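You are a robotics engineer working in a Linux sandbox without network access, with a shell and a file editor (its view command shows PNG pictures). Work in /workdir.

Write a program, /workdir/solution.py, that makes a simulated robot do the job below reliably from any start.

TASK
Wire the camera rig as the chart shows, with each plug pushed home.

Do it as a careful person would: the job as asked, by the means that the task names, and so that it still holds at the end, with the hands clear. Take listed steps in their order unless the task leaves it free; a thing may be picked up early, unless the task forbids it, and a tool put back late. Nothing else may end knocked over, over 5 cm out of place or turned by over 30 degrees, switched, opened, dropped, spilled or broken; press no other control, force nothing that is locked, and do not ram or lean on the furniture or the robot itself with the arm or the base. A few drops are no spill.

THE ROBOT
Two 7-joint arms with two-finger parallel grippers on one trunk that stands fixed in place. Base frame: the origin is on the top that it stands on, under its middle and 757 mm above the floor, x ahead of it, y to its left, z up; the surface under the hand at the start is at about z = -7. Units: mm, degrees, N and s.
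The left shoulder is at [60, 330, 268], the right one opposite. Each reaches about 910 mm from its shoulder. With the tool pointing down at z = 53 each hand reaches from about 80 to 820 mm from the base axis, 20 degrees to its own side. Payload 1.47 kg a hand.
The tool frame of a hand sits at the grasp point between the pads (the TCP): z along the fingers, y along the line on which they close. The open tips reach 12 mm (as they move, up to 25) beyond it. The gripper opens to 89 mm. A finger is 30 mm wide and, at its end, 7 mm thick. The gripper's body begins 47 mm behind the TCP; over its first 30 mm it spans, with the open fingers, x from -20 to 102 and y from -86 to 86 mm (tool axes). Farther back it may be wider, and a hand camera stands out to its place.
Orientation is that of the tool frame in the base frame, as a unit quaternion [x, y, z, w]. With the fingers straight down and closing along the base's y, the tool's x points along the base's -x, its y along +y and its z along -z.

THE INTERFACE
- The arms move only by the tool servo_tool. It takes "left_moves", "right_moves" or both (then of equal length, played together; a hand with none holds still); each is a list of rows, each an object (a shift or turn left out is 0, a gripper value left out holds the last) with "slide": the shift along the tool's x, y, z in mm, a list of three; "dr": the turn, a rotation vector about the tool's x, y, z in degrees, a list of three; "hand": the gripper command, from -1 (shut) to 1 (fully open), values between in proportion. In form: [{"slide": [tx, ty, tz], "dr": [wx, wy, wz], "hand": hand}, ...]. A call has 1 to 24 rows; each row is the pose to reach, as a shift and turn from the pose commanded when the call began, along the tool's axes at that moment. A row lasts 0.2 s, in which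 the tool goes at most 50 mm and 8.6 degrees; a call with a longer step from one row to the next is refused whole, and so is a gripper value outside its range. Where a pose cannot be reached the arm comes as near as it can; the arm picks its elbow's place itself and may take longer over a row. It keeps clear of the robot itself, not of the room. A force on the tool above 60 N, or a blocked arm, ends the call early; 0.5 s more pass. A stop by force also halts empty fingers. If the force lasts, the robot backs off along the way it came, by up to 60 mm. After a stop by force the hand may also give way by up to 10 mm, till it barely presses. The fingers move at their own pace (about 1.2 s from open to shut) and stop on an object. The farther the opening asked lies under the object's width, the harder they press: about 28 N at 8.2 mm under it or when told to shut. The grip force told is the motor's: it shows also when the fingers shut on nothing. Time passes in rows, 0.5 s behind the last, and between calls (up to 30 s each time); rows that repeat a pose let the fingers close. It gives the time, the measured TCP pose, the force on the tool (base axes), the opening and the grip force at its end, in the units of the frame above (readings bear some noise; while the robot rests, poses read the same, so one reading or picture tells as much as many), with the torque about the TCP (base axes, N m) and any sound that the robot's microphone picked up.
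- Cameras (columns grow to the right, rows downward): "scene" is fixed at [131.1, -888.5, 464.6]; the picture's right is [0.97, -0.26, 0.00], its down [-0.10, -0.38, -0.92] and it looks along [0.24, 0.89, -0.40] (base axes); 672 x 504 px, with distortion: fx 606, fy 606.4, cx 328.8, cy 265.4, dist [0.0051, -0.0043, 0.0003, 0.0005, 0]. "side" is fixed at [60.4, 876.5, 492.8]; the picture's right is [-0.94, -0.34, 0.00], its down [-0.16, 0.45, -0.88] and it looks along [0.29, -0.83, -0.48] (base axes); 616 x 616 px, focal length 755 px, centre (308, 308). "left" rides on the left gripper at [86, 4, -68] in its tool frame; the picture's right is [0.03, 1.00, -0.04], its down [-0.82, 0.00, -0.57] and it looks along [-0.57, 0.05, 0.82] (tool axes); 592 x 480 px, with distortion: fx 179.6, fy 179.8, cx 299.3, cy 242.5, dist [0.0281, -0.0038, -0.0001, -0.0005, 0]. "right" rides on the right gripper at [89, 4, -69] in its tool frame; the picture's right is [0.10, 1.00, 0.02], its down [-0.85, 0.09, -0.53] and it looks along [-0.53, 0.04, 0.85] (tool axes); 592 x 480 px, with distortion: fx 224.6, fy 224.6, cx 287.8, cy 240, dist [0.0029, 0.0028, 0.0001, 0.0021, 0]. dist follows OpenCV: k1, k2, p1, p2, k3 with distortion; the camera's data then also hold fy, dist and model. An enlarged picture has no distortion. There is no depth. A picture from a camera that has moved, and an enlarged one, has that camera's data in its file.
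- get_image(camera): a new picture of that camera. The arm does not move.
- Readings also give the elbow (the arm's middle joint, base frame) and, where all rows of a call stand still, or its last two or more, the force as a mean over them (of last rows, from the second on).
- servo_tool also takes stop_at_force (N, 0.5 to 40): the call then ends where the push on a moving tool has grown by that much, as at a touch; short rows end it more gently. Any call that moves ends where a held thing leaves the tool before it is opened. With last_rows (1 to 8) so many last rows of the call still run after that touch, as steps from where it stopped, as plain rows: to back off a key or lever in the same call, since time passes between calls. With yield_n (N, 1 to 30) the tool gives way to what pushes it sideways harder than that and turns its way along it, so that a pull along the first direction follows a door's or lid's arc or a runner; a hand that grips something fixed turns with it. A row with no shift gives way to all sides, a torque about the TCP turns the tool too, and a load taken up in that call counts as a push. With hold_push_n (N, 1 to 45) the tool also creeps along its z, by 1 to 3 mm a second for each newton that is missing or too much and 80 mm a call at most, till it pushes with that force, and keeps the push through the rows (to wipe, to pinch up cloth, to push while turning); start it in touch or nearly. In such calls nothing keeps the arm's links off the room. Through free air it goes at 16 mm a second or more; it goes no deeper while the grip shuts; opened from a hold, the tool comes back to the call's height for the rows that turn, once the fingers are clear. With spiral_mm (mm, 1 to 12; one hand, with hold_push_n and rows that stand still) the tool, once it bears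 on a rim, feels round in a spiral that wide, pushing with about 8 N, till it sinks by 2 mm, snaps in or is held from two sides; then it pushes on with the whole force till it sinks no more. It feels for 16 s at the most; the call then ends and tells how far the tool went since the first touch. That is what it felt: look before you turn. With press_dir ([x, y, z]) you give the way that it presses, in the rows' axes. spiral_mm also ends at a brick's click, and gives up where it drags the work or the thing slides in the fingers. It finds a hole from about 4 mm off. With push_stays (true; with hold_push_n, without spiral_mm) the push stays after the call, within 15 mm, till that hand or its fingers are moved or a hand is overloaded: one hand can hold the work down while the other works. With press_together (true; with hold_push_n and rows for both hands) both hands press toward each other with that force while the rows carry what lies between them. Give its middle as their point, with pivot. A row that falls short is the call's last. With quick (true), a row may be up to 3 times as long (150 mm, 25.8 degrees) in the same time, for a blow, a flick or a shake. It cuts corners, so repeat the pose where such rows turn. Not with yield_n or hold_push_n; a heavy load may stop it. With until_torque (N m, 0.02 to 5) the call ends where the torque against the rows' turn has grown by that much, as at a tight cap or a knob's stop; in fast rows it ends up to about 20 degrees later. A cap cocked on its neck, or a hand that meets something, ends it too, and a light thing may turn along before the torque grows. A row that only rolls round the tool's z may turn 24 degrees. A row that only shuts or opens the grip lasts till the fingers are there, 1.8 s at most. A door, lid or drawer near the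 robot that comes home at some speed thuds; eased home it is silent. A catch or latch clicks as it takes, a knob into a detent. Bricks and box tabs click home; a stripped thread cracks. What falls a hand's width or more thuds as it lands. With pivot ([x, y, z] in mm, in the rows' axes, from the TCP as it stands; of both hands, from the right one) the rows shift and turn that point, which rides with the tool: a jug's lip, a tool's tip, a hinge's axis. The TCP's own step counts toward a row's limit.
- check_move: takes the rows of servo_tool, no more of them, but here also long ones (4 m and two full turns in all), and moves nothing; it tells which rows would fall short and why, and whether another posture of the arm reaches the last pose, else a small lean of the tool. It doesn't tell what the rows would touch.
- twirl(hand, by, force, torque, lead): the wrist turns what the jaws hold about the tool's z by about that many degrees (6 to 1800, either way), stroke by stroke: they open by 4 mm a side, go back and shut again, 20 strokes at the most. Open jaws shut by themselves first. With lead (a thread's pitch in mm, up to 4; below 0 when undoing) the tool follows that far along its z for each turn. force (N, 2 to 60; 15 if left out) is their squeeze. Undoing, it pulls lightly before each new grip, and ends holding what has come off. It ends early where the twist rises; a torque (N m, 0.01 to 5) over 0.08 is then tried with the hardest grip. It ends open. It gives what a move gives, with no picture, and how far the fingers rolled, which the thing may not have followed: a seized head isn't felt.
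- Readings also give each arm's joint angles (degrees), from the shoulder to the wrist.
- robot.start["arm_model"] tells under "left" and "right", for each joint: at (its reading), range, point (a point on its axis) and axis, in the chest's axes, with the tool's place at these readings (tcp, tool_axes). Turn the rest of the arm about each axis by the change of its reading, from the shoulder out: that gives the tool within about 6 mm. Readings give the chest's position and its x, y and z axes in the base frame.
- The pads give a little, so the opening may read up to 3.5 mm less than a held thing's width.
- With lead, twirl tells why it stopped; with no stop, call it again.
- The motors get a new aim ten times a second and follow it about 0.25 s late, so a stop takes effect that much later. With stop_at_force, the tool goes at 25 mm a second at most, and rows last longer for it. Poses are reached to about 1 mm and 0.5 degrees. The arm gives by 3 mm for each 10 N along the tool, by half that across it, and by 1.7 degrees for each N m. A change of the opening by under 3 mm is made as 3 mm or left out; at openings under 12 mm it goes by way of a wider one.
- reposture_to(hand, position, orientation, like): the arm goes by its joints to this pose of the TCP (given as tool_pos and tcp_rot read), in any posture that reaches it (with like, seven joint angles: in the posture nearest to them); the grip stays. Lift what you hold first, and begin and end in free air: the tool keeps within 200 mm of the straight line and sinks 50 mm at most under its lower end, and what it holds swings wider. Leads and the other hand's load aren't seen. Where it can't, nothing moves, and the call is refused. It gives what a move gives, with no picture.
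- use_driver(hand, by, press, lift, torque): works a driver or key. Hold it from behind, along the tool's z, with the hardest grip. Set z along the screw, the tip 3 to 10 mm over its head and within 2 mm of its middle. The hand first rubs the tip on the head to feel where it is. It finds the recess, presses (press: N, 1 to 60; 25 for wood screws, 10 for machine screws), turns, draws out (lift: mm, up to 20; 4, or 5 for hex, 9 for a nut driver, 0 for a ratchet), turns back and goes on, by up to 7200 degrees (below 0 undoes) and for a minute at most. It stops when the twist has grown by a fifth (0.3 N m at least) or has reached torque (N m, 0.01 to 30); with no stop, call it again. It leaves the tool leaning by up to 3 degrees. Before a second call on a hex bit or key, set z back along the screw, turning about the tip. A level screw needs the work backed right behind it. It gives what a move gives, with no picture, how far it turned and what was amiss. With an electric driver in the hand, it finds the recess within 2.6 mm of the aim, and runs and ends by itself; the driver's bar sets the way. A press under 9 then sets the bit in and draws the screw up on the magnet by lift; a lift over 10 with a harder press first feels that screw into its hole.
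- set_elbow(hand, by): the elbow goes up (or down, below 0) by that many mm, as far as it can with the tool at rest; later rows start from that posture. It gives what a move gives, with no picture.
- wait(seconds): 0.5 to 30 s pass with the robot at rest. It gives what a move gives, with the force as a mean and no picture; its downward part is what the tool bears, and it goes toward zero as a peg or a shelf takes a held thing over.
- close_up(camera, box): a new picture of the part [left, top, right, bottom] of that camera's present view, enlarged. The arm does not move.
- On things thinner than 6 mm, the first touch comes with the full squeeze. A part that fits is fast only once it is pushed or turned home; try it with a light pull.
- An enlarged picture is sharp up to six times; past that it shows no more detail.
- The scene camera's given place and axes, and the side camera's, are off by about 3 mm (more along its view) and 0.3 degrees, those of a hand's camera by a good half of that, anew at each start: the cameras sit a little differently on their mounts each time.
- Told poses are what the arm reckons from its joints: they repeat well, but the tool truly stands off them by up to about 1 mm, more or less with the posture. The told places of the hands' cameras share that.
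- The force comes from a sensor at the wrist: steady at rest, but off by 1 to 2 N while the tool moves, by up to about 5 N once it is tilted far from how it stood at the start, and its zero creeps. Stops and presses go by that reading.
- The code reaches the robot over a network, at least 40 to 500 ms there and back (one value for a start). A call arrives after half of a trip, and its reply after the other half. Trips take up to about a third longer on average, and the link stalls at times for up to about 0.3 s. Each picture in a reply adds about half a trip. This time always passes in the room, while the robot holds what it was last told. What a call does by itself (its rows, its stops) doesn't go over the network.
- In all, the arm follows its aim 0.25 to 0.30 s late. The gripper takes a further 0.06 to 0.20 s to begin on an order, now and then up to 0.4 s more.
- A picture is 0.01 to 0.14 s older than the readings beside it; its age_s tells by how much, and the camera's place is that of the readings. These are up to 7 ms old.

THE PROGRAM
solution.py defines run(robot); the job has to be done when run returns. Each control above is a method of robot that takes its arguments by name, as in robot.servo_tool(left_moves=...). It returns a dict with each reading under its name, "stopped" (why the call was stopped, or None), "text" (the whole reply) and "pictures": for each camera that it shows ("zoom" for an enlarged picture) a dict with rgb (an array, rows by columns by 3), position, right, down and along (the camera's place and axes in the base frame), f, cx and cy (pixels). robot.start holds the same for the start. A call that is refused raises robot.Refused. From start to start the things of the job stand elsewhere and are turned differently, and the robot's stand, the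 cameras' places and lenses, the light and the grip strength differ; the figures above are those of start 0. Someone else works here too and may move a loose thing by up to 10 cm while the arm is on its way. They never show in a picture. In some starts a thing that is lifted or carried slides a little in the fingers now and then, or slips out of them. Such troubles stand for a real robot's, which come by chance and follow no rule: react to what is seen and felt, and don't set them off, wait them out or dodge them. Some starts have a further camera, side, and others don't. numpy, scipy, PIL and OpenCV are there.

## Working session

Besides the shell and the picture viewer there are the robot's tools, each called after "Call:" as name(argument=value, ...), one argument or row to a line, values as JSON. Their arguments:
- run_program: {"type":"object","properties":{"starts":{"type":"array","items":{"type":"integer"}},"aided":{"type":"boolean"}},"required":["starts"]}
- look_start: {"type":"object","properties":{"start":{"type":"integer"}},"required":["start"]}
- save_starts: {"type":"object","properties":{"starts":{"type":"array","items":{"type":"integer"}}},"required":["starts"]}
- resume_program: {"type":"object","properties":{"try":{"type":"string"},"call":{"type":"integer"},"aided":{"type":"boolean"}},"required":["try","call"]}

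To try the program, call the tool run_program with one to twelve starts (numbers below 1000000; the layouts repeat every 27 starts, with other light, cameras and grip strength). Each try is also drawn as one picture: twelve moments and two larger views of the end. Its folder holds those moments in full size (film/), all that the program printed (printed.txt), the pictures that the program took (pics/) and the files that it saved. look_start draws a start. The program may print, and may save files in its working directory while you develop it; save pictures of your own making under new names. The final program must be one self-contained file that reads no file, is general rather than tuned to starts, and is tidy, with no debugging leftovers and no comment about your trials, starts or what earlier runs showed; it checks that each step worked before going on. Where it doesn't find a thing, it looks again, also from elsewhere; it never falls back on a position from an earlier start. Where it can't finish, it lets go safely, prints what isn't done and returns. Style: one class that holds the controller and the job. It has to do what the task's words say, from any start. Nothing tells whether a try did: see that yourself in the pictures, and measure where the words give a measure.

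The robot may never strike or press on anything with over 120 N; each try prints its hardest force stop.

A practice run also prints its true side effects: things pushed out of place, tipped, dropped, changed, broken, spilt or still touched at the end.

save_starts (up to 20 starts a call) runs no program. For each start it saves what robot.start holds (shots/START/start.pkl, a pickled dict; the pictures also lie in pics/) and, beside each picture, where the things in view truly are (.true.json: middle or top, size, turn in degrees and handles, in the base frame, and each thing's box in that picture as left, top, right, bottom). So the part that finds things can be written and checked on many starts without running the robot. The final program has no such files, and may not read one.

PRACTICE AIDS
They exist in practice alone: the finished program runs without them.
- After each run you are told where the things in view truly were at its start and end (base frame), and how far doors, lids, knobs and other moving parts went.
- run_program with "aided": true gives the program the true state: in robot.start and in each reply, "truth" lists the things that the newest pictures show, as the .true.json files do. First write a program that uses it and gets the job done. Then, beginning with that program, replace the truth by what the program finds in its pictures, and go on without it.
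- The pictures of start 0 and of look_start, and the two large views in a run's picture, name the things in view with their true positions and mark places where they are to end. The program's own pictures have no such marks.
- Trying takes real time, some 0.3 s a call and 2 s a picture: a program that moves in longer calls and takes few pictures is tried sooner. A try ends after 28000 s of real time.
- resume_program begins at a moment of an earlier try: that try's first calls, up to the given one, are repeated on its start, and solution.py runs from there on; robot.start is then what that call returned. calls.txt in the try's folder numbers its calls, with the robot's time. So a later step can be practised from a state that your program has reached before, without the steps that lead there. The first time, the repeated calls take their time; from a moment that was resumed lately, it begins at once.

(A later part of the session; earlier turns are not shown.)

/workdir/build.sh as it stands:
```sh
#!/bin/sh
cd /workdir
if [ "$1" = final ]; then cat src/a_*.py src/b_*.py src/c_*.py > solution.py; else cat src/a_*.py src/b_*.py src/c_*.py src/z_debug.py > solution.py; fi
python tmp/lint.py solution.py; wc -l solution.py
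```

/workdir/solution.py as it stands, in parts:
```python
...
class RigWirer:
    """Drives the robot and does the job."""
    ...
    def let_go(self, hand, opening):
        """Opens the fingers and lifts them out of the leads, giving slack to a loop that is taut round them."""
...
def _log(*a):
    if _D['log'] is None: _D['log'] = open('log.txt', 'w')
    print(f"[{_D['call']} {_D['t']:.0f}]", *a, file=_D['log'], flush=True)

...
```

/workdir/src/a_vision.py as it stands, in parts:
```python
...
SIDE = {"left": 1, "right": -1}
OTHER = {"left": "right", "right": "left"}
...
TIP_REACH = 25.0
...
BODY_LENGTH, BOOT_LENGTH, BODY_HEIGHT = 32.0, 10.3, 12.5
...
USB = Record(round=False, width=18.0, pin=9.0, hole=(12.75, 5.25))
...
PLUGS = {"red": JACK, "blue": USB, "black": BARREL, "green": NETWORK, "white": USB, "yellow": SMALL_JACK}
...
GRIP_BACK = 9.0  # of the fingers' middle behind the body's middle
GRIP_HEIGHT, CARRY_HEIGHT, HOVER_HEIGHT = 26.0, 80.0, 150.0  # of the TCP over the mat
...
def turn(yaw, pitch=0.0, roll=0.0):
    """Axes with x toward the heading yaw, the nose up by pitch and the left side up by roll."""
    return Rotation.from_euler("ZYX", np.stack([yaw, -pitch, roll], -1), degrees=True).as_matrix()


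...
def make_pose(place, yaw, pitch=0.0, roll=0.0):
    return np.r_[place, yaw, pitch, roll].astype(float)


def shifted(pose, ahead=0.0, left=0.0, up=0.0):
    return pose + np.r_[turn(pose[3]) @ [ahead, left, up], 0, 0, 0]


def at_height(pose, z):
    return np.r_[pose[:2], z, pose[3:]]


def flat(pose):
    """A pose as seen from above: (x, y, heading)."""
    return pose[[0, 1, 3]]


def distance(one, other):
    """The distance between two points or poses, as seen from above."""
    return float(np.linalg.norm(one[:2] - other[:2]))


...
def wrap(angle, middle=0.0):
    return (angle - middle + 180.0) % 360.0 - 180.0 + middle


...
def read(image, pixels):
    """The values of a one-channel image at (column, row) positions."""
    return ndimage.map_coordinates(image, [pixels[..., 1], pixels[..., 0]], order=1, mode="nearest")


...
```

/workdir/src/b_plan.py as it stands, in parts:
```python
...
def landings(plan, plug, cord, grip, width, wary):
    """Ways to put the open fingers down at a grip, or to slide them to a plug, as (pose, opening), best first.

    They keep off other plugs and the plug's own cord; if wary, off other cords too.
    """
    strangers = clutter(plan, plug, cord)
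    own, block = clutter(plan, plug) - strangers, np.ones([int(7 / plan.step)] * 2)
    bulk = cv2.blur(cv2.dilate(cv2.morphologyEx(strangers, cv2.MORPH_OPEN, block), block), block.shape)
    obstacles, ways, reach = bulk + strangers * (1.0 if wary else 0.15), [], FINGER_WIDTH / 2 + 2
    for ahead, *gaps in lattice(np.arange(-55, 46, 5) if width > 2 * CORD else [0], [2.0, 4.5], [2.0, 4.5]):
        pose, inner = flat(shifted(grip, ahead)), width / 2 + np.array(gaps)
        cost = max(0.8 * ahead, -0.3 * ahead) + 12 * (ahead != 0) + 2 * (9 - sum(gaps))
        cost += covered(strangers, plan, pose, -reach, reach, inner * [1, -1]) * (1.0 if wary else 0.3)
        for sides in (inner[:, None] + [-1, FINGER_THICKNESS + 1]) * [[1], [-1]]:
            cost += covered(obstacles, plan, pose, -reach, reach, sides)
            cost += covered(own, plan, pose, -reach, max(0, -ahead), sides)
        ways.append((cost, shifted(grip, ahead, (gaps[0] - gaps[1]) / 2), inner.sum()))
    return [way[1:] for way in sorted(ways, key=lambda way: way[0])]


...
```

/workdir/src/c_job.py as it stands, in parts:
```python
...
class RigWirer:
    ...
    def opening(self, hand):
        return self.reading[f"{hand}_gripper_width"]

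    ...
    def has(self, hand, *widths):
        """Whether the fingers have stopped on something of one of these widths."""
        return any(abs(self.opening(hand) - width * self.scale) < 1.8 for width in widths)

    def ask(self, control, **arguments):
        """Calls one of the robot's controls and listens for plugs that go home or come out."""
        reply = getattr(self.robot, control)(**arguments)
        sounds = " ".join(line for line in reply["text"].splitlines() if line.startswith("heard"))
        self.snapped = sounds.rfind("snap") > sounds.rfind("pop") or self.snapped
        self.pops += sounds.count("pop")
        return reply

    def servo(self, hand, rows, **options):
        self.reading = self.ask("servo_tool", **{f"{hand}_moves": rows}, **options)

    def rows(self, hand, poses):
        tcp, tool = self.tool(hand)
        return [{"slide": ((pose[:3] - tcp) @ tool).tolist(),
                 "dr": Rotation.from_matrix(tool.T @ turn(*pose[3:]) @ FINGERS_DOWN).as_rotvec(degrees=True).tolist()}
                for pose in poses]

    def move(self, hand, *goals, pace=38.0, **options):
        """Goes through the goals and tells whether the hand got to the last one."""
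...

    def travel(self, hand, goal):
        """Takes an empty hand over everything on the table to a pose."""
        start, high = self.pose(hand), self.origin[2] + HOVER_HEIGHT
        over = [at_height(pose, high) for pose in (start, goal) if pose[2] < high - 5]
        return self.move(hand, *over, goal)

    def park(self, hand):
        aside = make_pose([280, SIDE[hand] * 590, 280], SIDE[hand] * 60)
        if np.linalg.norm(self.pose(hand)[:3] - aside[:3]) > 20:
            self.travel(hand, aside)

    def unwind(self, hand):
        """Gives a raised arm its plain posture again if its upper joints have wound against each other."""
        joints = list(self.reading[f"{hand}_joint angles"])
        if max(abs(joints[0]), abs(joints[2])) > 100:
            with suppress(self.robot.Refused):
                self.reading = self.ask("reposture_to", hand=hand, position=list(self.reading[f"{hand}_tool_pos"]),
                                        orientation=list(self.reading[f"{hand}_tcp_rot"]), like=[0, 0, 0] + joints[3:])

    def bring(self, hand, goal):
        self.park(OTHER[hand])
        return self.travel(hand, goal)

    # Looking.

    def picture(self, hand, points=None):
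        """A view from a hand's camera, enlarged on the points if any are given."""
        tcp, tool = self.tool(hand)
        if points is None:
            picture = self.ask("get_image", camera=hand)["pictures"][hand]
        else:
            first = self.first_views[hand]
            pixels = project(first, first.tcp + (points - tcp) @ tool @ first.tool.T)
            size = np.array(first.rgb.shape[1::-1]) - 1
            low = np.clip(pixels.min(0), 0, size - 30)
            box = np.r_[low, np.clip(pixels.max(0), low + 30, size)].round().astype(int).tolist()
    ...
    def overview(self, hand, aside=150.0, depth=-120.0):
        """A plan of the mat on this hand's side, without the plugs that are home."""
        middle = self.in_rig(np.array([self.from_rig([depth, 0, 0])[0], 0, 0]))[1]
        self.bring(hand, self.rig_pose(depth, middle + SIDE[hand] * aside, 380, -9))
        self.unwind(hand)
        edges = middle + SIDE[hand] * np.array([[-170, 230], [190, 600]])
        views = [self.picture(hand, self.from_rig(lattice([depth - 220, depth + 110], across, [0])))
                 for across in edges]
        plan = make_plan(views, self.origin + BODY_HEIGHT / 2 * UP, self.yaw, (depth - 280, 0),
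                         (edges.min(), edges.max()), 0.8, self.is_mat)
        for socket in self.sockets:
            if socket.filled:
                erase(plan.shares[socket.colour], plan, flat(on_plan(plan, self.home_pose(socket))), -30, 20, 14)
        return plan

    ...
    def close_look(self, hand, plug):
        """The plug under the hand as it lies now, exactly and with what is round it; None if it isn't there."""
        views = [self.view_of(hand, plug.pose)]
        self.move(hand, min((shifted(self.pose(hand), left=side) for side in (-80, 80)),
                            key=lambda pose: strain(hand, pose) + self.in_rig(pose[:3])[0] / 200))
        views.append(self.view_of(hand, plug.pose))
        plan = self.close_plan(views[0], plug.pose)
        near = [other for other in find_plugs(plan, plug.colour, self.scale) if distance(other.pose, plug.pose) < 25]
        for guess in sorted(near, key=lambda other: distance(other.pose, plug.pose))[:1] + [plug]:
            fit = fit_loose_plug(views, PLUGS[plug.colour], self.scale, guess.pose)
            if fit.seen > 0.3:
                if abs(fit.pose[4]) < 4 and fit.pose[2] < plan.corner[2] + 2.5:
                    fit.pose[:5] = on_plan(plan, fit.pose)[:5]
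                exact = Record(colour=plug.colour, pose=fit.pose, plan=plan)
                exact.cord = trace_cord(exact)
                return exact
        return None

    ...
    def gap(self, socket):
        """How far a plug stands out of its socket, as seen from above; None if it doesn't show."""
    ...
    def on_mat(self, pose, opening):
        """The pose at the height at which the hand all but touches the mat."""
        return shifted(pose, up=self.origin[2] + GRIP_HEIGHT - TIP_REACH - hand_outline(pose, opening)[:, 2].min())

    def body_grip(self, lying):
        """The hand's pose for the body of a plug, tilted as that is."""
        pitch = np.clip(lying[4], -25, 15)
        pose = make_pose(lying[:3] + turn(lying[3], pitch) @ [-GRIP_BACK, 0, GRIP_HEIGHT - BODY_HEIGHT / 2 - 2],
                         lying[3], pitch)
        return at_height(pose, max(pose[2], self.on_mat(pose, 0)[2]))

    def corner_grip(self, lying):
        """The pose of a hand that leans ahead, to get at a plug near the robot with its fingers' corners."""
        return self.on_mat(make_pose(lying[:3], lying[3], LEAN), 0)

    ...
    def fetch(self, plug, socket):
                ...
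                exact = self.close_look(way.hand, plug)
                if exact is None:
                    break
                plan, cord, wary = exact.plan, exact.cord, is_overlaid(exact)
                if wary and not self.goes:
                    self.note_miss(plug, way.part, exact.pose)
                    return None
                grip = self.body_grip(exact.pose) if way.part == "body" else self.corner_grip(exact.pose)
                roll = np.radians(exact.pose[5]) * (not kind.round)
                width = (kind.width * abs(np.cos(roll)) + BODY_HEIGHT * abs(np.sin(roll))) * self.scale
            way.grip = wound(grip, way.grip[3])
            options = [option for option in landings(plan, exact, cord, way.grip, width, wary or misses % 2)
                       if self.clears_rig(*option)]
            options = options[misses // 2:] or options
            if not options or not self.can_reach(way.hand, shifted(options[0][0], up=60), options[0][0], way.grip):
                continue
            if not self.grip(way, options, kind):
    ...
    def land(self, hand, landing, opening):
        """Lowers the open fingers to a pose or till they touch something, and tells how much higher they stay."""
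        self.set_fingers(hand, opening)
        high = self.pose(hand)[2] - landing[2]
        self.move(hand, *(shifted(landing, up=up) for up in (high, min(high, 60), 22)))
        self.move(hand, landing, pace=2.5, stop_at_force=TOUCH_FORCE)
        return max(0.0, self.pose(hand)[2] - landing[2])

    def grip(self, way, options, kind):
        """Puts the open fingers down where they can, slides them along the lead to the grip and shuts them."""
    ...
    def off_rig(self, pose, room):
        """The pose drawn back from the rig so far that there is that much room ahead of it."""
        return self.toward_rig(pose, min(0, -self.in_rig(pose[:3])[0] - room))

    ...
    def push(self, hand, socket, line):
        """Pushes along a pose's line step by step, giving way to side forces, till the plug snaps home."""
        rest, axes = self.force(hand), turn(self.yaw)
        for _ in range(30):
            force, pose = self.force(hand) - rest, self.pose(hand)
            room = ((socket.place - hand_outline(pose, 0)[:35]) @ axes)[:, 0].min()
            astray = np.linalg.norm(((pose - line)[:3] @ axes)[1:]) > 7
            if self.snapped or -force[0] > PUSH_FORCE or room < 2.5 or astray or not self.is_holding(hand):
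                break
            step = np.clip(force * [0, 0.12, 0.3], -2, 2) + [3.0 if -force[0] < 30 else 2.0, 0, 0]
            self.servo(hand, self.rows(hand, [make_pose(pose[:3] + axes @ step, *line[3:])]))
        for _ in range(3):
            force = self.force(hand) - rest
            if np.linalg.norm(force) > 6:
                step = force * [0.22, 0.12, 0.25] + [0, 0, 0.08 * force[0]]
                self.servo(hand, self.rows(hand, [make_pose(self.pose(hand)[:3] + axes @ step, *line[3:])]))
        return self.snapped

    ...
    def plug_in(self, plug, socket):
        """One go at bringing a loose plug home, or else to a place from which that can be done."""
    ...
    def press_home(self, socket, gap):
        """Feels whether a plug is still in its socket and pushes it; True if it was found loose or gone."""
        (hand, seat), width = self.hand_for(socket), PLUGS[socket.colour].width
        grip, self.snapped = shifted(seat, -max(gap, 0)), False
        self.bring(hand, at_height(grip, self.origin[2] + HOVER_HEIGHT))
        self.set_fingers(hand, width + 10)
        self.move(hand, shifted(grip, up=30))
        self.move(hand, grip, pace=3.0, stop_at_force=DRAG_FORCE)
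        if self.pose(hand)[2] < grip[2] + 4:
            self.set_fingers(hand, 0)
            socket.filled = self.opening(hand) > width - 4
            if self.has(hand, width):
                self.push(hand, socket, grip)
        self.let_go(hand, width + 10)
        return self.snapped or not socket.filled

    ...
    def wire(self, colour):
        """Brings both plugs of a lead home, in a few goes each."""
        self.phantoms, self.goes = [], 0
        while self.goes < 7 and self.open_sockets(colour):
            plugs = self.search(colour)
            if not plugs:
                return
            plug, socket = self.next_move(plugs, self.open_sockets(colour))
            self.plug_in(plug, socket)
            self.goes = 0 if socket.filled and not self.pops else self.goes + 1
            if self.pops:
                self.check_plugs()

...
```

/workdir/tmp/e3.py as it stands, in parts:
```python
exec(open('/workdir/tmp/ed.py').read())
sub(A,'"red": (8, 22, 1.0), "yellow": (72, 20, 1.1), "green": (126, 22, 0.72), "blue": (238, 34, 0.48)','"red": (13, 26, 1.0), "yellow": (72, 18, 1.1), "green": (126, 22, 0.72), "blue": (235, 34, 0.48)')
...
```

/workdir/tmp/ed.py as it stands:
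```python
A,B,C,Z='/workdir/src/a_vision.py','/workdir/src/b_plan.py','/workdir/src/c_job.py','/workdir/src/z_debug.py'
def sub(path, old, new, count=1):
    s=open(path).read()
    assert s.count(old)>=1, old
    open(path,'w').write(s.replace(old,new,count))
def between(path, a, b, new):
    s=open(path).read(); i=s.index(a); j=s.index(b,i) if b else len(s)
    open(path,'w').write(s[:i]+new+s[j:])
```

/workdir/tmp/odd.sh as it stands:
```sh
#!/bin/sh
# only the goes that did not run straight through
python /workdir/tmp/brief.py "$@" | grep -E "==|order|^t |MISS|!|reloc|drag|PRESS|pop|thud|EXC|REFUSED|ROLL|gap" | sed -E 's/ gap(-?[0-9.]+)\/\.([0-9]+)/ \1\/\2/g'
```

```bash
cd /workdir && cat > tmp/e40.py <<'E'
exec(open('/workdir/tmp/ed.py').read())
between(C,'    def park(self, hand):','    # Looking.','''    def unwind(self, hand):
        """Raises an arm whose upper joints have wound up and gives it its plain posture; tells whether it did."""
        joints = list(self.reading[f"{hand}_joint angles"])
        if max(abs(joints[0]), abs(joints[2])) < 100 and abs(joints[1]) < 75:
            return False
        pose = self.pose(hand)
        raised = at_height(pose, max(pose[2], self.origin[2] + 2 * HOVER_HEIGHT))
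        self.move(hand, raised, self.off_rig(raised, 110))
        if self.pose(hand)[2] > raised[2] - 60:
            with suppress(self.robot.Refused):
                self.reading = self.ask("reposture_to", hand=hand, position=list(self.reading[f"{hand}_tool_pos"]),
                                        orientation=list(self.reading[f"{hand}_tcp_rot"]), like=[0, 0, 0] + joints[3:])
        return True

    def park(self, hand):
        aside = make_pose([280, SIDE[hand] * 590, 280], SIDE[hand] * 60)
        if np.linalg.norm(self.pose(hand)[:3] - aside[:3]) > 20:
            self.travel(hand, aside)

    def bring(self, hand, goal):
        self.park(OTHER[hand])
        return self.travel(hand, goal)

''')
between(C,'    def travel(self, hand, goal):','    def unwind','''    def travel(self, hand, goal):
        """Takes an empty hand over everything on the table to a pose, and tells whether it got there."""
        high = self.origin[2] + HOVER_HEIGHT
        for last in (False, True):
            over = [at_height(pose, high) for pose in (self.pose(hand), goal) if pose[2] < high - 5]
            arrived = self.move(hand, *over, goal)
            if last or not self.unwind(hand):
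                return arrived

''')
sub(C,'''        self.unwind(hand)
        edges''','''        edges''')
sub(C,'self.servo(hand, self.rows(hand, [make_pose(pose[:3] + axes @ step, *line[3:])]))','self.move(hand, make_pose(pose[:3] + axes @ step, *line[3:]))')
sub(C,'self.servo(hand, self.rows(hand, [make_pose(self.pose(hand)[:3] + axes @ step, *line[3:])]))','self.move(hand, make_pose(self.pose(hand)[:3] + axes @ step, *line[3:]))')
# roll
sub(C,'''                exact = Record(colour=plug.colour, pose=fit.pose, plan=plan)
''','''                if abs(fit.pose[5]) < 6 or PLUGS[plug.colour].round:
                    fit.pose[5] = 0.0
                exact = Record(colour=plug.colour, pose=fit.pose, plan=plan)
''')
between(C,'    def body_grip(self, lying):','    def corner_grip','''    def body_grip(self, lying):
        """The hand's pose for the body of a plug, tilted as that is."""
        tilt = lying[3], np.clip(lying[4], -25, 15), np.clip(wrap(4 * lying[5]) / 4, -22, 22)
        pose = make_pose(lying[:3] + turn(*tilt) @ [-GRIP_BACK, 0, GRIP_HEIGHT - BODY_HEIGHT / 2 - 2], *tilt)
        return at_height(pose, max(pose[2], self.on_mat(pose, USB.width)[2]))

''')
sub(C,'roll = np.radians(exact.pose[5]) * (not kind.round)','roll = np.radians(exact.pose[5] - grip[5])')
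sub(C,'''        high = self.pose(hand)[2] - landing[2]
        self.move(hand, *(shifted(landing, up=up) for up in (high, min(high, 60), 22)))
''','''        high, aside = self.pose(hand)[2] - landing[2], -22 * np.tan(np.radians(landing[5]))
        self.move(hand, *(shifted(landing, 0, aside, up) for up in (high, min(high, 60), 22)))
''')
sub(B,'''        pose, inner = flat(shifted(grip, ahead)), width / 2 + np.array(gaps)
''','''        pose = flat(shifted(grip, ahead, TIP_REACH * np.sin(np.radians(grip[5]))))
        inner = width / 2 + np.array(gaps)
''')
# plug left in its socket
sub(C,'''            socket.filled = self.opening(hand) > width - 4
            if self.has(hand, width):
                self.push(hand, socket, grip)
''','''            socket.filled &= self.opening(hand) > width - 4
            socket.filled |= self.has(hand, width) and self.push(hand, socket, grip)
''')
sub(C,'Feels whether a plug is still in its socket and pushes it','Feels whether a plug sticks in its socket and pushes it')
sub(C,'''            self.plug_in(plug, socket)
            self.goes =''','''            gap = self.gap(socket) if self.goes % 2 and distance(plug.pose, socket.place) < 45 else None
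            if gap is None:
                self.plug_in(plug, socket)
            else:
                self.press_home(socket, gap)
            self.goes =''')
E
python tmp/e40.py && ./build.sh; sed -n 175,544p src/a_vision.py
```

```text
1590 solution.py
    """The colours at a grid of points, and which of the points show above the finger tips."""
    pixels = project(view, points).astype(np.float32)
    height, width = view.rgb.shape[:2]
    seen = np.all((pixels > 1) & (pixels < [width - 2, height - 2]), axis=-1)
    rays = (points - view.position) @ view.tool
    eye = (view.position - view.tcp) @ view.tool
    seen &= rays[..., 0] * (TIP_REACH + 2 - eye[2]) > (FINGER_WIDTH / 2 + 2 - eye[0]) * rays[..., 2]
    return cv2.remap(view.rgb.astype(np.float32), pixels[..., 0], pixels[..., 1], cv2.INTER_LINEAR), seen


def mount_error(view, opening):
    """How far the camera is off its given pose, from the open fingers' outline; None if unclear."""
    edges = []
    for side in (-1, 1):
        pad = side * opening / 2
        edges += [([15.0, pad + side * 7.1, z], [0, side, 0], [0, 0, 1]) for z in np.linspace(-3, 7, 8)]
        edges += [([15.0, pad + side * y, 9.66], [0, 0, 1], [0, 1, 0]) for y in np.linspace(3.6, 6, 5)]
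        edges += [([x, pad, 10.65], [0, -side, 0], [1, 0, 0]) for x in np.linspace(-9, 9, 10)]
        edges += [([-15.47, pad, z], [0, -side, 0], [0, 0, 1]) for z in np.linspace(-14, 4, 8)]
    points, outward, along = (np.array(part, float) @ view.tool.T for part in zip(*edges))
    points += view.tcp
    light = cv2.GaussianBlur(view.rgb.astype(np.float32).mean(-1) + 20, (0, 0), 0.7)

    shifts = lattice(*[span(6.75, 0.75)] * 3)
    moved = points - (shifts @ view.tool.T)[:, None]
    ratio = read(light, project(view, moved + 0.8 * outward)) / read(light, project(view, moved - 0.8 * outward))
    error = np.r_[shifts[np.minimum(np.log(ratio), 0.7).mean(1).argmax()], 0, 0, 0]

    def misfit(trial, found, normal):
        off = ((project(remount(view, trial), points) - found) * normal).sum(1)
        return np.r_[off / 0.4, trial[:3] / 2.0, trial[3:] / 0.2]

    for reach in (1.5, 0.8):
        fixed, steps = remount(view, error), span(reach, 0.05)
        profiles = read(light, project(fixed, points[:, None] + steps[:, None] * outward[:, None]))
        slope = ndimage.gaussian_filter1d(profiles, 3, axis=1, order=1, mode="nearest")
        found = project(fixed, points + steps[slope.argmax(1), None] * outward)
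        normal = (project(fixed, points + along) - project(fixed, points))[:, ::-1] * [1, -1]
        normal /= np.linalg.norm(normal, axis=1, keepdims=True)
        fit = least_squares(misfit, error, loss="soft_l1", args=(found, normal))
        error = fit.x
    return error if np.percentile(np.abs(fit.fun[:-6]), 70) < 1.5 else None


# ------------------------------------------------------------------------------------ the rig

def rough_rig(views):
    """Finds the dark controller between two pale devices from above: (score, face's middle, yaw)."""
    step, best = 3.0, (-np.inf, None, None)
    ahead, left = np.meshgrid(np.arange(270, 750, step), np.arange(-620, 620, step), indexing="ij")

    def patch(image, depth, offset, half_depth, half_width):
        mean = cv2.blur(image, (int(2 * half_width / step) | 1, int(2 * half_depth / step) | 1))
        return np.roll(mean, (-round(depth / step), -round(offset / step)), (0, 1))

    for yaw in span(24, 1.0):
        points = np.stack([ahead, left, np.full_like(ahead, 63.0)], -1) @ turn(yaw).T
        total, count = np.zeros(ahead.shape, np.float32), np.zeros(ahead.shape, np.float32)
        for view in views:
            colours, seen = rectify(view, points)
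            light = np.log(colours.mean(-1) + 5)
            total += (light - np.median(light[seen])) * seen
            count += seen
        light = total / np.maximum(count, 1)
        score = 0.3 * (patch(light, -35, 0, 10, 130) + patch(light, 85, 0, 10, 130)) - patch(light, 33, 0, 33, 128)
        for place in DEVICE_PLACES[2:4]:
            score += 0.3 * patch(light, 35, place, 35, 37) - 0.1 * patch(light, 85, place, 10, 37)
        score, points = score[15:-35, 90:-90], points[15:-35, 90:-90]
        at = np.unravel_index(score.argmax(), score.shape)
        if score[at] > best[0]:
            best = (float(score[at]), points[at] * [1, 1, 0], float(yaw))
    return best


def chart_colours(view, strip):
    """The leads' colours in the chart's rows, from a strip of points down its middle; None if unclear."""
    colours, _ = rectify(view, strip)
    r, g, b = np.log((colours + 8.0) / (np.median(colours, axis=(0, 1)) + 8.0)).mean(1).T
    tints = ndimage.gaussian_filter1d([r - 2 * g + b, g - np.maximum(r, b), b - np.maximum(r, g)], 2)
    red, green, blue = tints.argmax(1)
    if tints.max(1).min() < 0.15 or green <= red:
        return None
    row = round(3 * (blue - red) / (green - red))
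    upper, lower = ("blue", "white") if row == 1 else ("white", "blue")
    return ("red", upper, "black", "green", lower, "yellow") if row in (1, 4) else None


def socket_match(view, middle, axes, kind, dark_face, reach, step):
    """How well a socket's hole and rim match at each place on the face within reach (across, up)."""
    margin = [int((size / 2 + 3.6) / step) for size in kind.hole]
    y, z = np.meshgrid(*[np.arange(-n, n + 1) * step for n in margin])
    if kind.round:
        outside = np.hypot(y, z) - kind.hole[0] / 2
    else:
        outside = np.maximum(np.abs(y) - kind.hole[0] / 2, np.abs(z) - kind.hole[1] / 2)
    rim, face = (0.5 + 0.5 * np.tanh((outside - edge) / 0.35) for edge in (0.0, 0.7))
    y, z = np.meshgrid(*[np.arange(-n - round(r / step), n + round(r / step) + 1) * step
                         for n, r in zip(margin, reach)])
    colours, _ = rectify(view, middle + np.stack([0 * y, y, z], -1) @ axes.T)
    image, pattern = (colours.mean(-1), rim - 0.85 * face) if dark_face else (colours.max(-1), rim + 0.15 * face)
    return cv2.matchTemplate(image, pattern.astype(np.float32), cv2.TM_CCOEFF_NORMED)


def find_socket(view, guess, axes, kind, dark_face, reach):
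    """The socket's middle on the face through guess, and how well it matches. axes bear the scale."""
    step = 0.1 if reach < 5 else 0.2
    match = socket_match(view, guess, axes, kind, dark_face, (reach, reach), step)
    row, column = np.unravel_index(match.argmax(), match.shape)
    offset = np.array([0, column - match.shape[1] // 2, row - match.shape[0] // 2]) * step
    return guess + axes @ offset, float(match.max())


def find_port_row(view, middle, axes):
    """Rough places of the controller's six sockets on a face that is only roughly known."""
    step = 0.4
    matches = [cv2.dilate(socket_match(view, middle, axes, kind, True, (160, 36), step), np.ones((5, 5)))
               for kind in SOCKET_KINDS]
    best, places = -np.inf, None
    for stretch, slant in lattice(1 + span(0.14, 0.01), span(0.05, 0.01)):
        offsets = np.outer(PORT_PLACES, [0, stretch, slant])
        total = sum(np.roll(match, (-round(z / step), -round(y / step)), (0, 1))
                    for match, (_, y, z) in zip(matches, offsets))
        if total.max() > best:
            best = total.max()
            row, column = np.unravel_index(total.argmax(), total.shape)
            places = offsets + np.array([0, column - total.shape[1] // 2, row - total.shape[0] // 2]) * step
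    return middle + places @ axes.T


def fit_ports(views, origin, yaw):
    """Triangulates the controller's sockets: their places, the rig's yaw and scale; None if unclear."""
    scale = 1.0
    guesses = [find_port_row(view, origin + SOCKET_HEIGHT * UP, turn(yaw)) for view in views]
    for _ in range(3):
        found = [[find_socket(view, place, turn(yaw) * scale, kind, True, 3.0)
                  for place, kind in zip(places, SOCKET_KINDS)] for view, places in zip(views, guesses)]
        points = np.array([intersect([(view.position, row[k][0]) for view, row in zip(views, found)])
                           for k in range(len(SOCKET_KINDS))])
        middle = points.mean(0)
        line = PORT_PLACES @ (points - middle) / (PORT_PLACES @ PORT_PLACES)
        scale, yaw = float(np.linalg.norm(line)), heading(line) - 90.0
        guesses = [middle + np.outer(PORT_PLACES, line)] * len(views)
    quality = np.median([match for row in found for _, match in row])
    if quality < 0.6 or np.abs(points - guesses[0]).max() > 1.0 or abs(scale - 1) > 0.1:
        return None
    return Record(places=guesses[0], yaw=yaw, scale=scale)


def fit_device_socket(views, guess, axes, kind):
    """Triangulates a device's socket near guess; None if unclear."""
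    found = [find_socket(view, guess, axes, kind, False, 8.0) for view in views]
    place = intersect([(view.position, point) for view, (point, _) in zip(views, found)])
    return place if min(match for _, match in found) > 0.45 and np.linalg.norm(place - guess) < 7 else None


# ---------------------------------------------------------------------------------- the leads

def colour_shares(rgb, mat):
    """For each lead, a number that is 0 for the mat, in shade too, and 1 for the lead's colour."""
    r, g, b = np.moveaxis(np.log((rgb + 8.0) / (mat + 8.0)), -1, 0)
    light, strength, hue = (r + g + b) / 3, np.hypot(r - g, g - b), np.degrees(np.arctan2(g - b, r - g))
    shares = {colour: ramp(strength / full, 0.3, 0.65) * ramp(np.abs(wrap(hue - middle)), off + 12, off)
              for colour, (middle, off, full) in TINTS.items()}
    off_grey = strength * np.abs(np.sin(np.radians(hue - GREY_HUE)))
    grey = ramp(r - b, 0.07, 0.16) * ramp(strength, 0.55, 0.42) * ramp(off_grey, 0.23, 0.15)
    dark = ramp(r - b, -0.02, 0.06) * ramp(strength, 0.5, 0.38) * ramp(light, -0.55, -0.8)
    shares["white"] = grey * ramp(light, -0.05, 0.2)
    shares["black"] = np.maximum(grey * ramp(light, -0.2, -0.5), dark)
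    return shares


def mat_extent(colours, seen, step):
    """Which cells of a view from above lie within the edges of the mat."""
    logs = np.log(cv2.blur(colours, (5, 5)) + 8.0)
    blueness = logs[..., 2] - logs[..., 0]
    like_mat = seen & (np.abs(blueness - np.median(blueness[seen][::7])) < 0.1)
    solid = cv2.findNonZero(cv2.morphologyEx(like_mat.astype(np.uint8), cv2.MORPH_OPEN, np.ones([int(8 / step)] * 2)))
    hull = cv2.fillConvexPoly(np.zeros(seen.shape, np.uint8), cv2.convexHull(solid), 1)
    return seen & (cv2.erode(hull | ~seen, np.ones((3, 3))) > 0)


def make_plan(views, origin, yaw, depth, across, step, is_mat):
    """A view from straight above of the level through origin, with each lead's share of each cell."""
    x, y = np.meshgrid(np.arange(*depth, step), np.arange(*across, step))
    points = origin + np.stack([x, y, 0 * x], -1) @ turn(yaw).T
    plan = Record(corner=points[0, 0], axes=turn(yaw), step=step, points=points, eye=views[0].position,
                  shares={colour: np.zeros(x.shape, np.float32) for colour in PLUGS})
    on_mat = is_mat(points)
    for view in views:
        colours, seen = rectify(view, points)
        seen &= on_mat
        if seen.sum() * step ** 2 < 2500:
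            continue
        seen = mat_extent(colours, seen, step)
        colours[~seen] = np.median(colours[seen][::7], axis=0)
        small = cv2.resize(colours, None, fx=step / 3, fy=step / 3, interpolation=cv2.INTER_AREA)
        small = cv2.medianBlur(np.pad(small, ((20, 20), (20, 20), (0, 0)), "reflect").astype(np.uint8), 41)
        mat = cv2.resize(cv2.blur(small.astype(np.float32), (5, 5))[20:-20, 20:-20], x.shape[::-1])
        for colour, share in colour_shares(cv2.GaussianBlur(colours, (0, 0), 0.7), mat).items():
            plan.shares[colour][seen] = share[seen]
    plan.ridges = {colour: cv2.GaussianBlur(share, (0, 0), 1.0 / step) for colour, share in plan.shares.items()}
    plan.leads = np.max(list(plan.ridges.values()), axis=0)
    return plan


def cells(plan, points):
    """(column, row) in a plan of points in the base frame."""
    return (points[..., :2] - plan.corner[:2]) @ plan.axes[:2, :2] / plan.step


def placed(poses, outline):
    """The points of an outline (ahead, left) at a pose (x, y, heading), or at each of many."""
    angle = np.radians(poses[..., 2:3])
    cos, sin = np.cos(angle), np.sin(angle)
    return np.stack([poses[..., 0:1] + cos * outline[:, 0] - sin * outline[:, 1],
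                     poses[..., 1:2] + sin * outline[:, 0] + cos * outline[:, 1]], -1)


def erase(image, plan, pose, back, front, half_width):
    """Clears a rectangle at a pose (x, y, heading) in an image of the plan."""
    corners = np.array([[back, -half_width], [back, half_width], [front, half_width], [front, -half_width]])
    cv2.fillConvexPoly(image, cells(plan, placed(pose, corners)).round().astype(np.int32), 0)


def plug_pattern(kind, scale):
    """Points round a plug's middle, and weights that add up to about 1.3 where it lies."""
    half, side = BODY_LENGTH / 2, kind.width / 2
    parts = [
        (lattice(np.linspace(1 - half, half - 1, 11), np.linspace(0.9 - side, side - 0.9, 5)), 1.0),
        (lattice(-half - np.arange(2, 21, 2), [-1, 1]), 0.35),
        (lattice(np.linspace(2 - half, half - 2, 8), [-side - 1.5, side + 1.5]), -0.3),
        (lattice(-half - np.array([4, 7, 10]), [-5.2, 5.2]), -0.25),
        (lattice(half + np.array([1.5, 3.5, 7, 12, 17]), [-4, -1.3, 1.3, 4]), -0.4),
    ]
    weights = np.concatenate([np.full(len(points), weight / len(points)) for points, weight in parts])
    return np.concatenate([points for points, _ in parts]) * scale, weights


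def find_plugs(plan, colour, scale):
    """The plugs of that colour in a plan, best first, each with its body's middle and its heading."""
    share, kind, plugs = plan.shares[colour].copy(), PLUGS[colour], []
    outline, weights = plug_pattern(kind, scale)

    def scores(poses):
        return read(share, cells(plan, placed(poses, outline))) @ weights

    stride = max(1, round(2.0 / plan.step))
    for _ in range(4):
        bulk = cv2.GaussianBlur(share, (0, 0), 5.0 / plan.step)[::stride, ::stride].ravel()
        thickest = np.argsort(-bulk)[:600]
        seeds = plan.points[::stride, ::stride].reshape(-1, 3)[thickest[bulk[thickest] > 0.5], :2]
        if not len(seeds):
            break
        trials = np.concatenate([np.c_[seeds, np.full(len(seeds), angle)] for angle in range(0, 360, 10)])
        pose = trials[scores(trials).argmax()]
        for step in (1.0, 0.5, 0.25):
            trials = pose + lattice(span(2 * step, step), span(2 * step, step), span(6 * step, 2 * step))
            fits = scores(trials)
            pose = trials[fits > fits.max() - 0.004].mean(0)
        if fits.max() < 0.75:
            break
        erase(share, plan, pose, -BODY_LENGTH / 2 - 2, BODY_LENGTH / 2 + 2, kind.width / 2 + 0.5)
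        erase(share, plan, pose, -BODY_LENGTH / 2 - BOOT_LENGTH - 4, 0, 4.5)
        plugs.append(Record(colour=colour, pose=make_pose([*pose[:2], plan.corner[2]], wrap(pose[2])),
                            score=float(fits.max()), plan=plan))
    return sorted(plugs, key=lambda plug: -plug.score)


def plug_parts(kind, scale):
    """Points that span a plug's body, boot, pin and first bit of cord, round the body's middle."""
    bearings = np.radians(np.arange(7.5, 360, 15))
    circle = np.c_[np.cos(bearings), np.sin(bearings)]

    def ring(x, size, is_round):
        half = np.broadcast_to(size, 2) / 2
        radius = half[0] if is_round else 1.0
        return np.c_[np.full(len(circle), x), circle * radius + np.sign(circle) * (half - radius)]

    end, body, pin = BODY_LENGTH / 2, np.array([kind.width, BODY_HEIGHT]), np.array(kind.hole) - 0.75
    parts = [
        [ring(side * (end - back), body - 2 + 2 * back, kind.round) for side in (-1, 1) for back in (0, 1)],
        [ring(-end, 7.9, True), ring(-end - BOOT_LENGTH, 5.2, True)],
        [ring(end + kind.pin - back, pin - (back == 0) * 1.5 * kind.round, kind.round) for back in (0, 1, kind.pin)],
        [ring(-end, CORD, True), ring(-end - 3 * BOOT_LENGTH, CORD, True)],
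    ]
    return [np.concatenate(rings) * scale for rings in parts]


def plug_outline(view, kind, scale, middle, axes):
    """Points of a plug, in its own frame, that make its outline in a view, and their outward ways."""
    hulls, points, normals = [], [], []
    for part in plug_parts(kind, scale):
        pixels = project(view, middle + part @ axes.T).astype(np.float32)
        order = cv2.convexHull(pixels, returnPoints=False)[:, 0]
        hulls.append((part[np.r_[order, order[0]]], pixels[np.r_[order, order[0]]]))
    per_mm = view.focal[0] / ((middle - view.position) @ view.axes[2])
    for corners, pixels in hulls[:3]:
        run = np.r_[0, np.cumsum(np.linalg.norm(np.diff(pixels, axis=0), axis=1))]
        for at in np.arange(0.1, run[-1], 0.8 * per_mm):
            k = np.searchsorted(run, at) - 1
            part, way = (at - run[k]) / (run[k + 1] - run[k]), pixels[k + 1] - pixels[k]
            normal = np.array([way[1], -way[0]]) / np.linalg.norm(way) * per_mm
            outside = (pixels[k] + part * way + 0.7 * normal).tolist()
            if all(cv2.pointPolygonTest(other, outside, False) < 0 for _, other in hulls):
                points.append(corners[k] + part * (corners[k + 1] - corners[k]))
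                normals.append(normal)
    return np.array(points), np.array(normals)


def edge_meter(view, middle, axes):
    """A function that tells how strong the edges from a thing to the mat are, at pixels of a view."""
    logs = np.log(cv2.GaussianBlur(view.rgb.astype(np.float32), (0, 0), 1.0) + 8.0)
    images = [logs.mean(-1), 2 * (logs[..., 0] - logs[..., 1]), 2 * (logs[..., 1] - logs[..., 2])]
    behind = project(view, middle + lattice(np.arange(-55, -18, 3), span(40, 3), [0]) @ axes.T)
    light = read(images[0], behind)
    images = [image - np.median(read(image, behind)[light >= np.percentile(light, 25)]) for image in images]
    solid = np.maximum(ramp(np.hypot(*images[1:]), 0.1, 0.36), ramp(images[0], -0.8, -1.2))

    def contrast(at, outward, reach):
        step = sum((read(image, at + reach * outward) - read(image, at - reach * outward)) ** 2 for image in images)
        return np.sqrt(step) * ramp(read(solid, at - 0.8 * outward) - read(solid, at + 0.8 * outward), 0.1, 0.45)

    return contrast


def fit_plug(views, kind, scale, guess, trials, doubt, held=False):
    """Fits a plug's outline to the edges in the views; the sides of a held plug don't count.

    trials are rough changes of the guessed pose to start from, in its own axes; doubt is how far
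    each of the six may well be off. Gives the pose, the change and the share of the outline seen.
    """
    base = turn(*guess[3:])
    meters = [edge_meter(view, guess[:3], base) for view in views]

    def moved(change):
        return guess[:3] + change[..., :3] @ base.T, base @ turn(*change[..., 3:].T)

    def outline(view, change):
        points, normals = plug_outline(view, kind, scale, *moved(change))
        shank = np.abs(points[:, 0] / scale - (BODY_LENGTH + kind.pin) / 2) < kind.pin / 2 - 3
        keep = ~(held & (shank | (np.abs(points[:, 1]) > kind.width / 2 * scale - 1.2)))
        return points[keep], normals[keep]

    def pixels(view, points, change):
        middle, axes = moved(change)
        return project(view, middle[..., None, :] + points @ np.swapaxes(axes, -1, -2))

    def misfit(change, edges):
        offs = [((pixels(edge.view, edge.points, change) - edge.found) * edge.normals).sum(1)
                / (edge.normals ** 2).sum(1) for edge in edges]
        return np.concatenate([edge.weight * np.arctan(off / 0.5) for edge, off in zip(edges, offs)] + [change / doubt])

    rough = -0.003 * ((trials / doubt) ** 2).sum(1)
    for view, contrast in zip(views, meters):
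        points, normals = outline(view, trials.mean(0))
        rough += ramp(contrast(pixels(view, points[::2], trials), normals[::2], 0.7), 0.1, 0.4).mean(1)
    change = trials[rough.argmax()]
    for reach in (1.5, 1.0, 0.6):
        edges, steps = [], span(reach, 0.05)
        for view, contrast in zip(views, meters):
            points, normals = outline(view, change)
            lines = pixels(view, points, change)[:, None] + steps[:, None] * normals[:, None]
            profiles = ndimage.gaussian_filter1d(contrast(lines, normals[:, None], 0.3), 2, axis=1)
            best = profiles.argmax(1)
            edges.append(Record(view=view, points=points, normals=normals, found=lines[np.arange(len(best)), best],
                                weight=ramp(profiles.max(1), 0.08, 0.25), near=np.abs(steps[best]) < 0.5))
        change = least_squares(misfit, change, args=(edges,), max_nfev=15).x
    middle, axes = moved(change)
    return Record(pose=make_pose(middle, *angles(axes)), change=change,
                  seen=float(np.mean([(edge.weight * edge.near).mean() for edge in edges])))
```

```bash
cd /workdir && cat > tmp/e41.py <<'E'
exec(open('/workdir/tmp/ed.py').read())
between(C,'    def body_grip(self, lying):','    def corner_grip','''    def body_grip(self, lying):
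        """The hand's pose for the body of a plug, tilted as that is."""
        tilt = lying[3], np.clip(lying[4], -25, 15), np.clip(wrap(4 * lying[5]) / 4, -22, 22)
        ahead, _, up = turn(*tilt).T
        pose = make_pose(lying[:3] - GRIP_BACK * ahead + (GRIP_HEIGHT - BODY_HEIGHT / 2 - 2) * up, *tilt)
        pose[:3] += up / up[2] * max(0.0, self.on_mat(pose, USB.width)[2] - pose[2])
        return pose

''')
E
python tmp/e41.py && ./build.sh && cat > tmp/hook.py <<'E'

_n = dict(n=0)
_push = RigWirer.push; _servo = RigWirer.servo; _insert = RigWirer.insert
class _Left(Exception): pass
def _s(self, hand, rows, **o):
    if 'spiral_mm' in o and _n['n'] in (2, 7):
        o['hold_push_n'] = 2.0
        _servo(self, hand, rows, **o)
        if not self.snapped: raise _Left()
    else: _servo(self, hand, rows, **o)
def _i(self, way, socket):
    _n['n'] += 1
    try: r = _insert(self, way, socket)
    except _Left:
        _log('HOOK left in socket'); self.let_go(way.hand, 28); return False
    if r and _n['n'] in (4, 10):
        for k in range(20):
            if self.pops: break
            self.move(way.hand, shifted(self.pose(way.hand), -2))
        _log('HOOK pulled', k, self.pops)
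    return r
RigWirer.servo = _s; RigWirer.insert = _i
E
cat tmp/hook.py >> solution.py
```

```text
1592 solution.py
```

Call:
run_program(
  starts=[37,40],
)

```text
start 37: the program ran to its end; ended at 1367 s after 698 calls; force stops 0; side effects: none; picture: runs/018_start37/film.png
truly, at the start (base frame, mm): red lead middle [227.0, 308.0, -3.0]; red plug middle [366.0, 370.0, -1.0], turned -75.0 degrees; red plug middle [341.0, 308.0, -1.0], turned -62.0 degrees; blue lead middle [343.0, 526.0, -5.0]; blue plug middle [475.0, 458.0, -1.0], turned -131.0 degrees; blue plug middle [391.0, 452.0, -1.0], turned -103.0 degrees; black lead middle [258.0, 209.0, -3.0]; black plug middle [387.0, 220.0, -1.0], turned -113.0 degrees; black plug middle [351.0, 109.0, -1.0], turned -114.0 degrees; green lead middle [207.0, -14.0, -5.0]; green plug middle [261.0, -106.0, -1.0], turned -157.0 degrees; green plug middle [317.0, -98.0, -1.0], turned -128.0 degrees; white lead middle [241.0, -15.0, -2.0]; white plug middle [377.0, -32.0, -1.0], turned -78.0 degrees; white plug middle [337.0, 71.0, -1.0], turned -65.0 degrees; yellow lead middle [96.0, -197.0, -5.0]
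truly, at the end (base frame, mm): red lead middle [374.0, 361.0, 8.0]; red plug middle [505.0, 475.0, 27.0], turned -101.0 degrees; red plug middle [452.0, 199.0, 26.0], turned -101.0 degrees; blue lead middle [348.0, 289.0, 9.0]; blue plug middle [477.0, 383.0, 26.0], turned -100.0 degrees; blue plug middle [434.0, 158.0, 26.0], turned -102.0 degrees; black lead middle [330.0, 224.0, 7.0]; black plug middle [458.0, 290.0, 26.0], turned -100.0 degrees; black plug middle [426.0, 115.0, 26.0], turned -101.0 degrees; green lead middle [288.0, 0.0, 7.0]; green plug middle [385.0, -103.0, 26.0], turned -102.0 degrees; green plug middle [419.0, 71.0, 26.0], turned -100.0 degrees; white lead middle [288.0, -45.0, 9.0]; white plug middle [366.0, -195.0, 26.0], turned -104.0 degrees; white plug middle [409.0, 29.0, 26.0], turned -101.0 degrees; yellow lead middle [279.0, -130.0, 11.0]
All twelve plugs are home.

start 40: the program ran to its end; ended at 1216 s after 644 calls; force stops 0; side effects: none; picture: runs/018_start40/film.png
truly, at the start (base frame, mm): red lead middle [192.0, 203.0, -7.0]; red plug middle [324.0, 268.0, -3.0], turned -84.0 degrees; red plug middle [311.0, 191.0, -3.0], turned -64.0 degrees; blue lead middle [188.0, 236.0, -6.0]; blue plug middle [254.0, 330.0, -3.0], turned -58.0 degrees; blue plug middle [335.0, 247.0, -3.0], turned -75.0 degrees; black lead middle [158.0, 37.0, -7.0]; black plug middle [250.0, 75.0, -3.0], turned -114.0 degrees; black plug middle [286.0, 56.0, -3.0], turned -57.0 degrees; green lead middle [204.0, -190.0, -6.0]; green plug middle [338.0, -120.0, -3.0], turned -49.0 degrees; green plug middle [203.0, -64.0, -2.0], turned -38.0 degrees; white lead middle [211.0, -65.0, -7.0]; white plug middle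 [338.0, -86.0, -3.0], turned -79.0 degrees; white plug middle [322.0, 1.0, -3.0], turned -79.0 degrees; yellow lead middle [335.0, -252.0, -7.0]
truly, at the end (base frame, mm): red lead middle [273.0, 253.0, 8.0]; red plug middle [362.0, 409.0, 23.0], turned -83.0 degrees; red plug middle [394.0, 126.0, 24.0], turned -84.0 degrees; blue lead middle [269.0, 187.0, 5.0]; blue plug middle [363.0, 313.0, 23.0], turned -83.0 degrees; blue plug middle [389.0, 83.0, 24.0], turned -84.0 degrees; black lead middle [270.0, 115.0, 7.0]; black plug middle [374.0, 219.0, 23.0], turned -84.0 degrees; black plug middle [394.0, 41.0, 24.0], turned -84.0 degrees; green lead middle [296.0, -107.0, 5.0]; green plug middle [419.0, -178.0, 23.0], turned -86.0 degrees; green plug middle [400.0, -1.0, 23.0], turned -82.0 degrees; white lead middle [308.0, -166.0, 9.0]; white plug middle [428.0, -272.0, 24.0], turned -85.0 degrees; white plug middle [403.0, -42.0, 25.0], turned -84.0 degrees; yellow lead middle [328.0, -232.0, 6.0]
All twelve plugs are home.
```

```bash
cd /workdir && for s in 37 40; do echo == $s; grep -E "HOOK|press_home|pop|EXC|REFUSED|check_plugs" runs/018_start$s/log.txt | cut -c1-170; done; tmp/odd.sh runs/018* | sed -E 's/( -?[0-9.]+\/[0-9]+){10,}//' | cut -c1-190; grep -c reposture runs/018*/calls.txt
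```

```text
== 37
[80 156] HOOK left in socket
[92 175] > press_home [{name=DC IN colour=black place=[444.1 111.5 26.5] filled=False}, 7.03]
[168 320]    . l 1  [389.0, 33.1, 47.6] F [0.5, 0.6, -0.1] w 18.9 25.8 J [12, 15, 29, 135, -14, 32, -138] heard: pop
[168 320] HOOK pulled 8 1
[180 346] > press_home [{name=USB 2 colour=white place=[426.7 25.1 25.9] filled=True}, 0.00]
[187 361] < check_plugs None
[431 880]    . r 1  [375.7, -9.9, 47.6] F [0.3, 0.1, 0.6] w 12.7 25.6 J [37, 14, 8, 133, -5, 33, -120] heard: pop
[431 880] HOOK pulled 10 1
[452 908] > press_home [{name=FORCE colour=yellow place=[418.7 -17.9 25.9] filled=True}, 0.00]
[460 929] < check_plugs None
[697 1363] < check_plugs None
== 40
[81 151] HOOK left in socket
[171 326]    . l 1  [363.0, 81.1, 46.7] F [-0.3, 0.3, -0.2] w 18.0 28.2 J [22, 6, 17, 146, -5, 28, -129] heard: pop
[171 326] HOOK pulled 12 1
[181 350] > press_home [{name=USB 1 colour=blue place=[405.7 84.1 23.9] filled=True}, 8.75]
[188 364] < check_plugs None
[193 370] > press_home [{name=USB 1 colour=blue place=[405.7 84.1 23.9] filled=False}, 8.81]
[305 610] HOOK left in socket
[354 708] > press_home [{name=LOAD CELL colour=yellow place=[ 457. -365.1 23.7] filled=False}, 10.70]
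[454 878] HOOK pulled 19 0
[643 1213] < check_plugs None
== runs/018_start37
< choose_order [black, white, green, blue, yellow, red]
64 bla(355,107,-40) 1.26>DC IN c.80(z-1,p-1,r43) L8@-10 L-out H(-1,1,-3).91 P(1,1,0) 7.0/90
92 PRESS  [{name=DC IN colour=black p snap
139 whi(336,68,44) 1.33>USB 2 c.87 L11@0 L H(-2,1,-3).63 P(3,1,2) snap pop thud 0.5/71 6.3/06 0.7/78 1.4/76
180 PRESS  [{name=USB 2 colour=white p 4.9/07
194 whi(401,30,30) 1.32>USB 2 L-cord-reloc
269 gre(286,-136,-72) 1.04>NETWORK c.74 MISS
281 gre(285,-135,-73) 1.04>NETWORK L57@0 !grip MISS
298 gre(286,-137,-71) 1.05>NETWORK R-cord-out-drag
358 blu(462,437,31) 1.24>CAMERA A L-cord-reloc
398 yel(214,-143,33) 1.32>FORCE c.83 L9@0 R H(-1,1,-2).98 P(4,0,0) snap pop 0.5/74 0.0/51 10.1/08 -0.7/73 -1.2/63 0.2/74 0.3/75 1.4/77 0.4/80
452 PRESS  [{name=FORCE colour=yellow 
495 yel(373,-16,40) 1.29>FORCE L3@0 R-cord-reloc
588 red(361,370,17) 0.99>STOP BUT L9@-0 L-cord-out-drag
601 red(200,390,74) 1.31>STOP BUT L2@0 Rb-cord-drag
621 red(233,289,59) 1.34>STOP BUT c.59 L22@0 R-reloc
641 red(371,245,10) 1.32>STOP BUT c.64(z1,p-5,r3) L17@0 L H(-1,2,-3).00 snap
t 1366 ])} real 1576 cpu 29
== runs/018_start40
< choose_order [green, blue, yellow, white, red, black]
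 !reach
64 gre(200,-59,74) 1.34>LAN c.77 L9@0 R H(0,1,-5).69 P(-2,-1,-2) 0.5/14
94 gre(387,-8,26) 1.30>LAN L1@0 R-cord-reloc
137 blu(335,248,16) 1.23>USB 1 c.87 L154@-50 L H(0,1,-4).84 P(1,-1,0) snap pop 1.5/61 -0.1/70 8.8/23
181 PRESS  [{name=USB 1 colour=blue pl 8.8/22
193 PRESS  [{name=USB 1 colour=blue pl
230 blu(240,315,64) 1.33>CAMERA A c.80 R-reloc
277 yel(431,-271,-54) 1.27>FORCE L5@-0 R-cord-drag
340 yel(438,-378,-0) 1.25>LOAD CEL L8@0 !grip MISS 10.7/75
354 PRESS  [{name=LOAD CELL colour=yel !push
379 yel(438,-380,1) 1.21>LOAD CEL L1@0 R-cord-reloc
420 whi(340,-85,11) 1.28>CAMERA B c.84 L3@0 R H(-1,1,-4).83 P(5,1,9) snap !reach !slip
459 whi(352,27,62) 1.28>USB 2 R-cord-out-drag
591 bla(301,52,-13) 1.21>DC IN c.71(z0,p0,r18) L H(-1,1,-2).79 P(3,0,1) snap
t 1216 ])} real 1468 cpu 25
runs/018_start37/calls.txt:3
runs/018_start40/calls.txt:4
```

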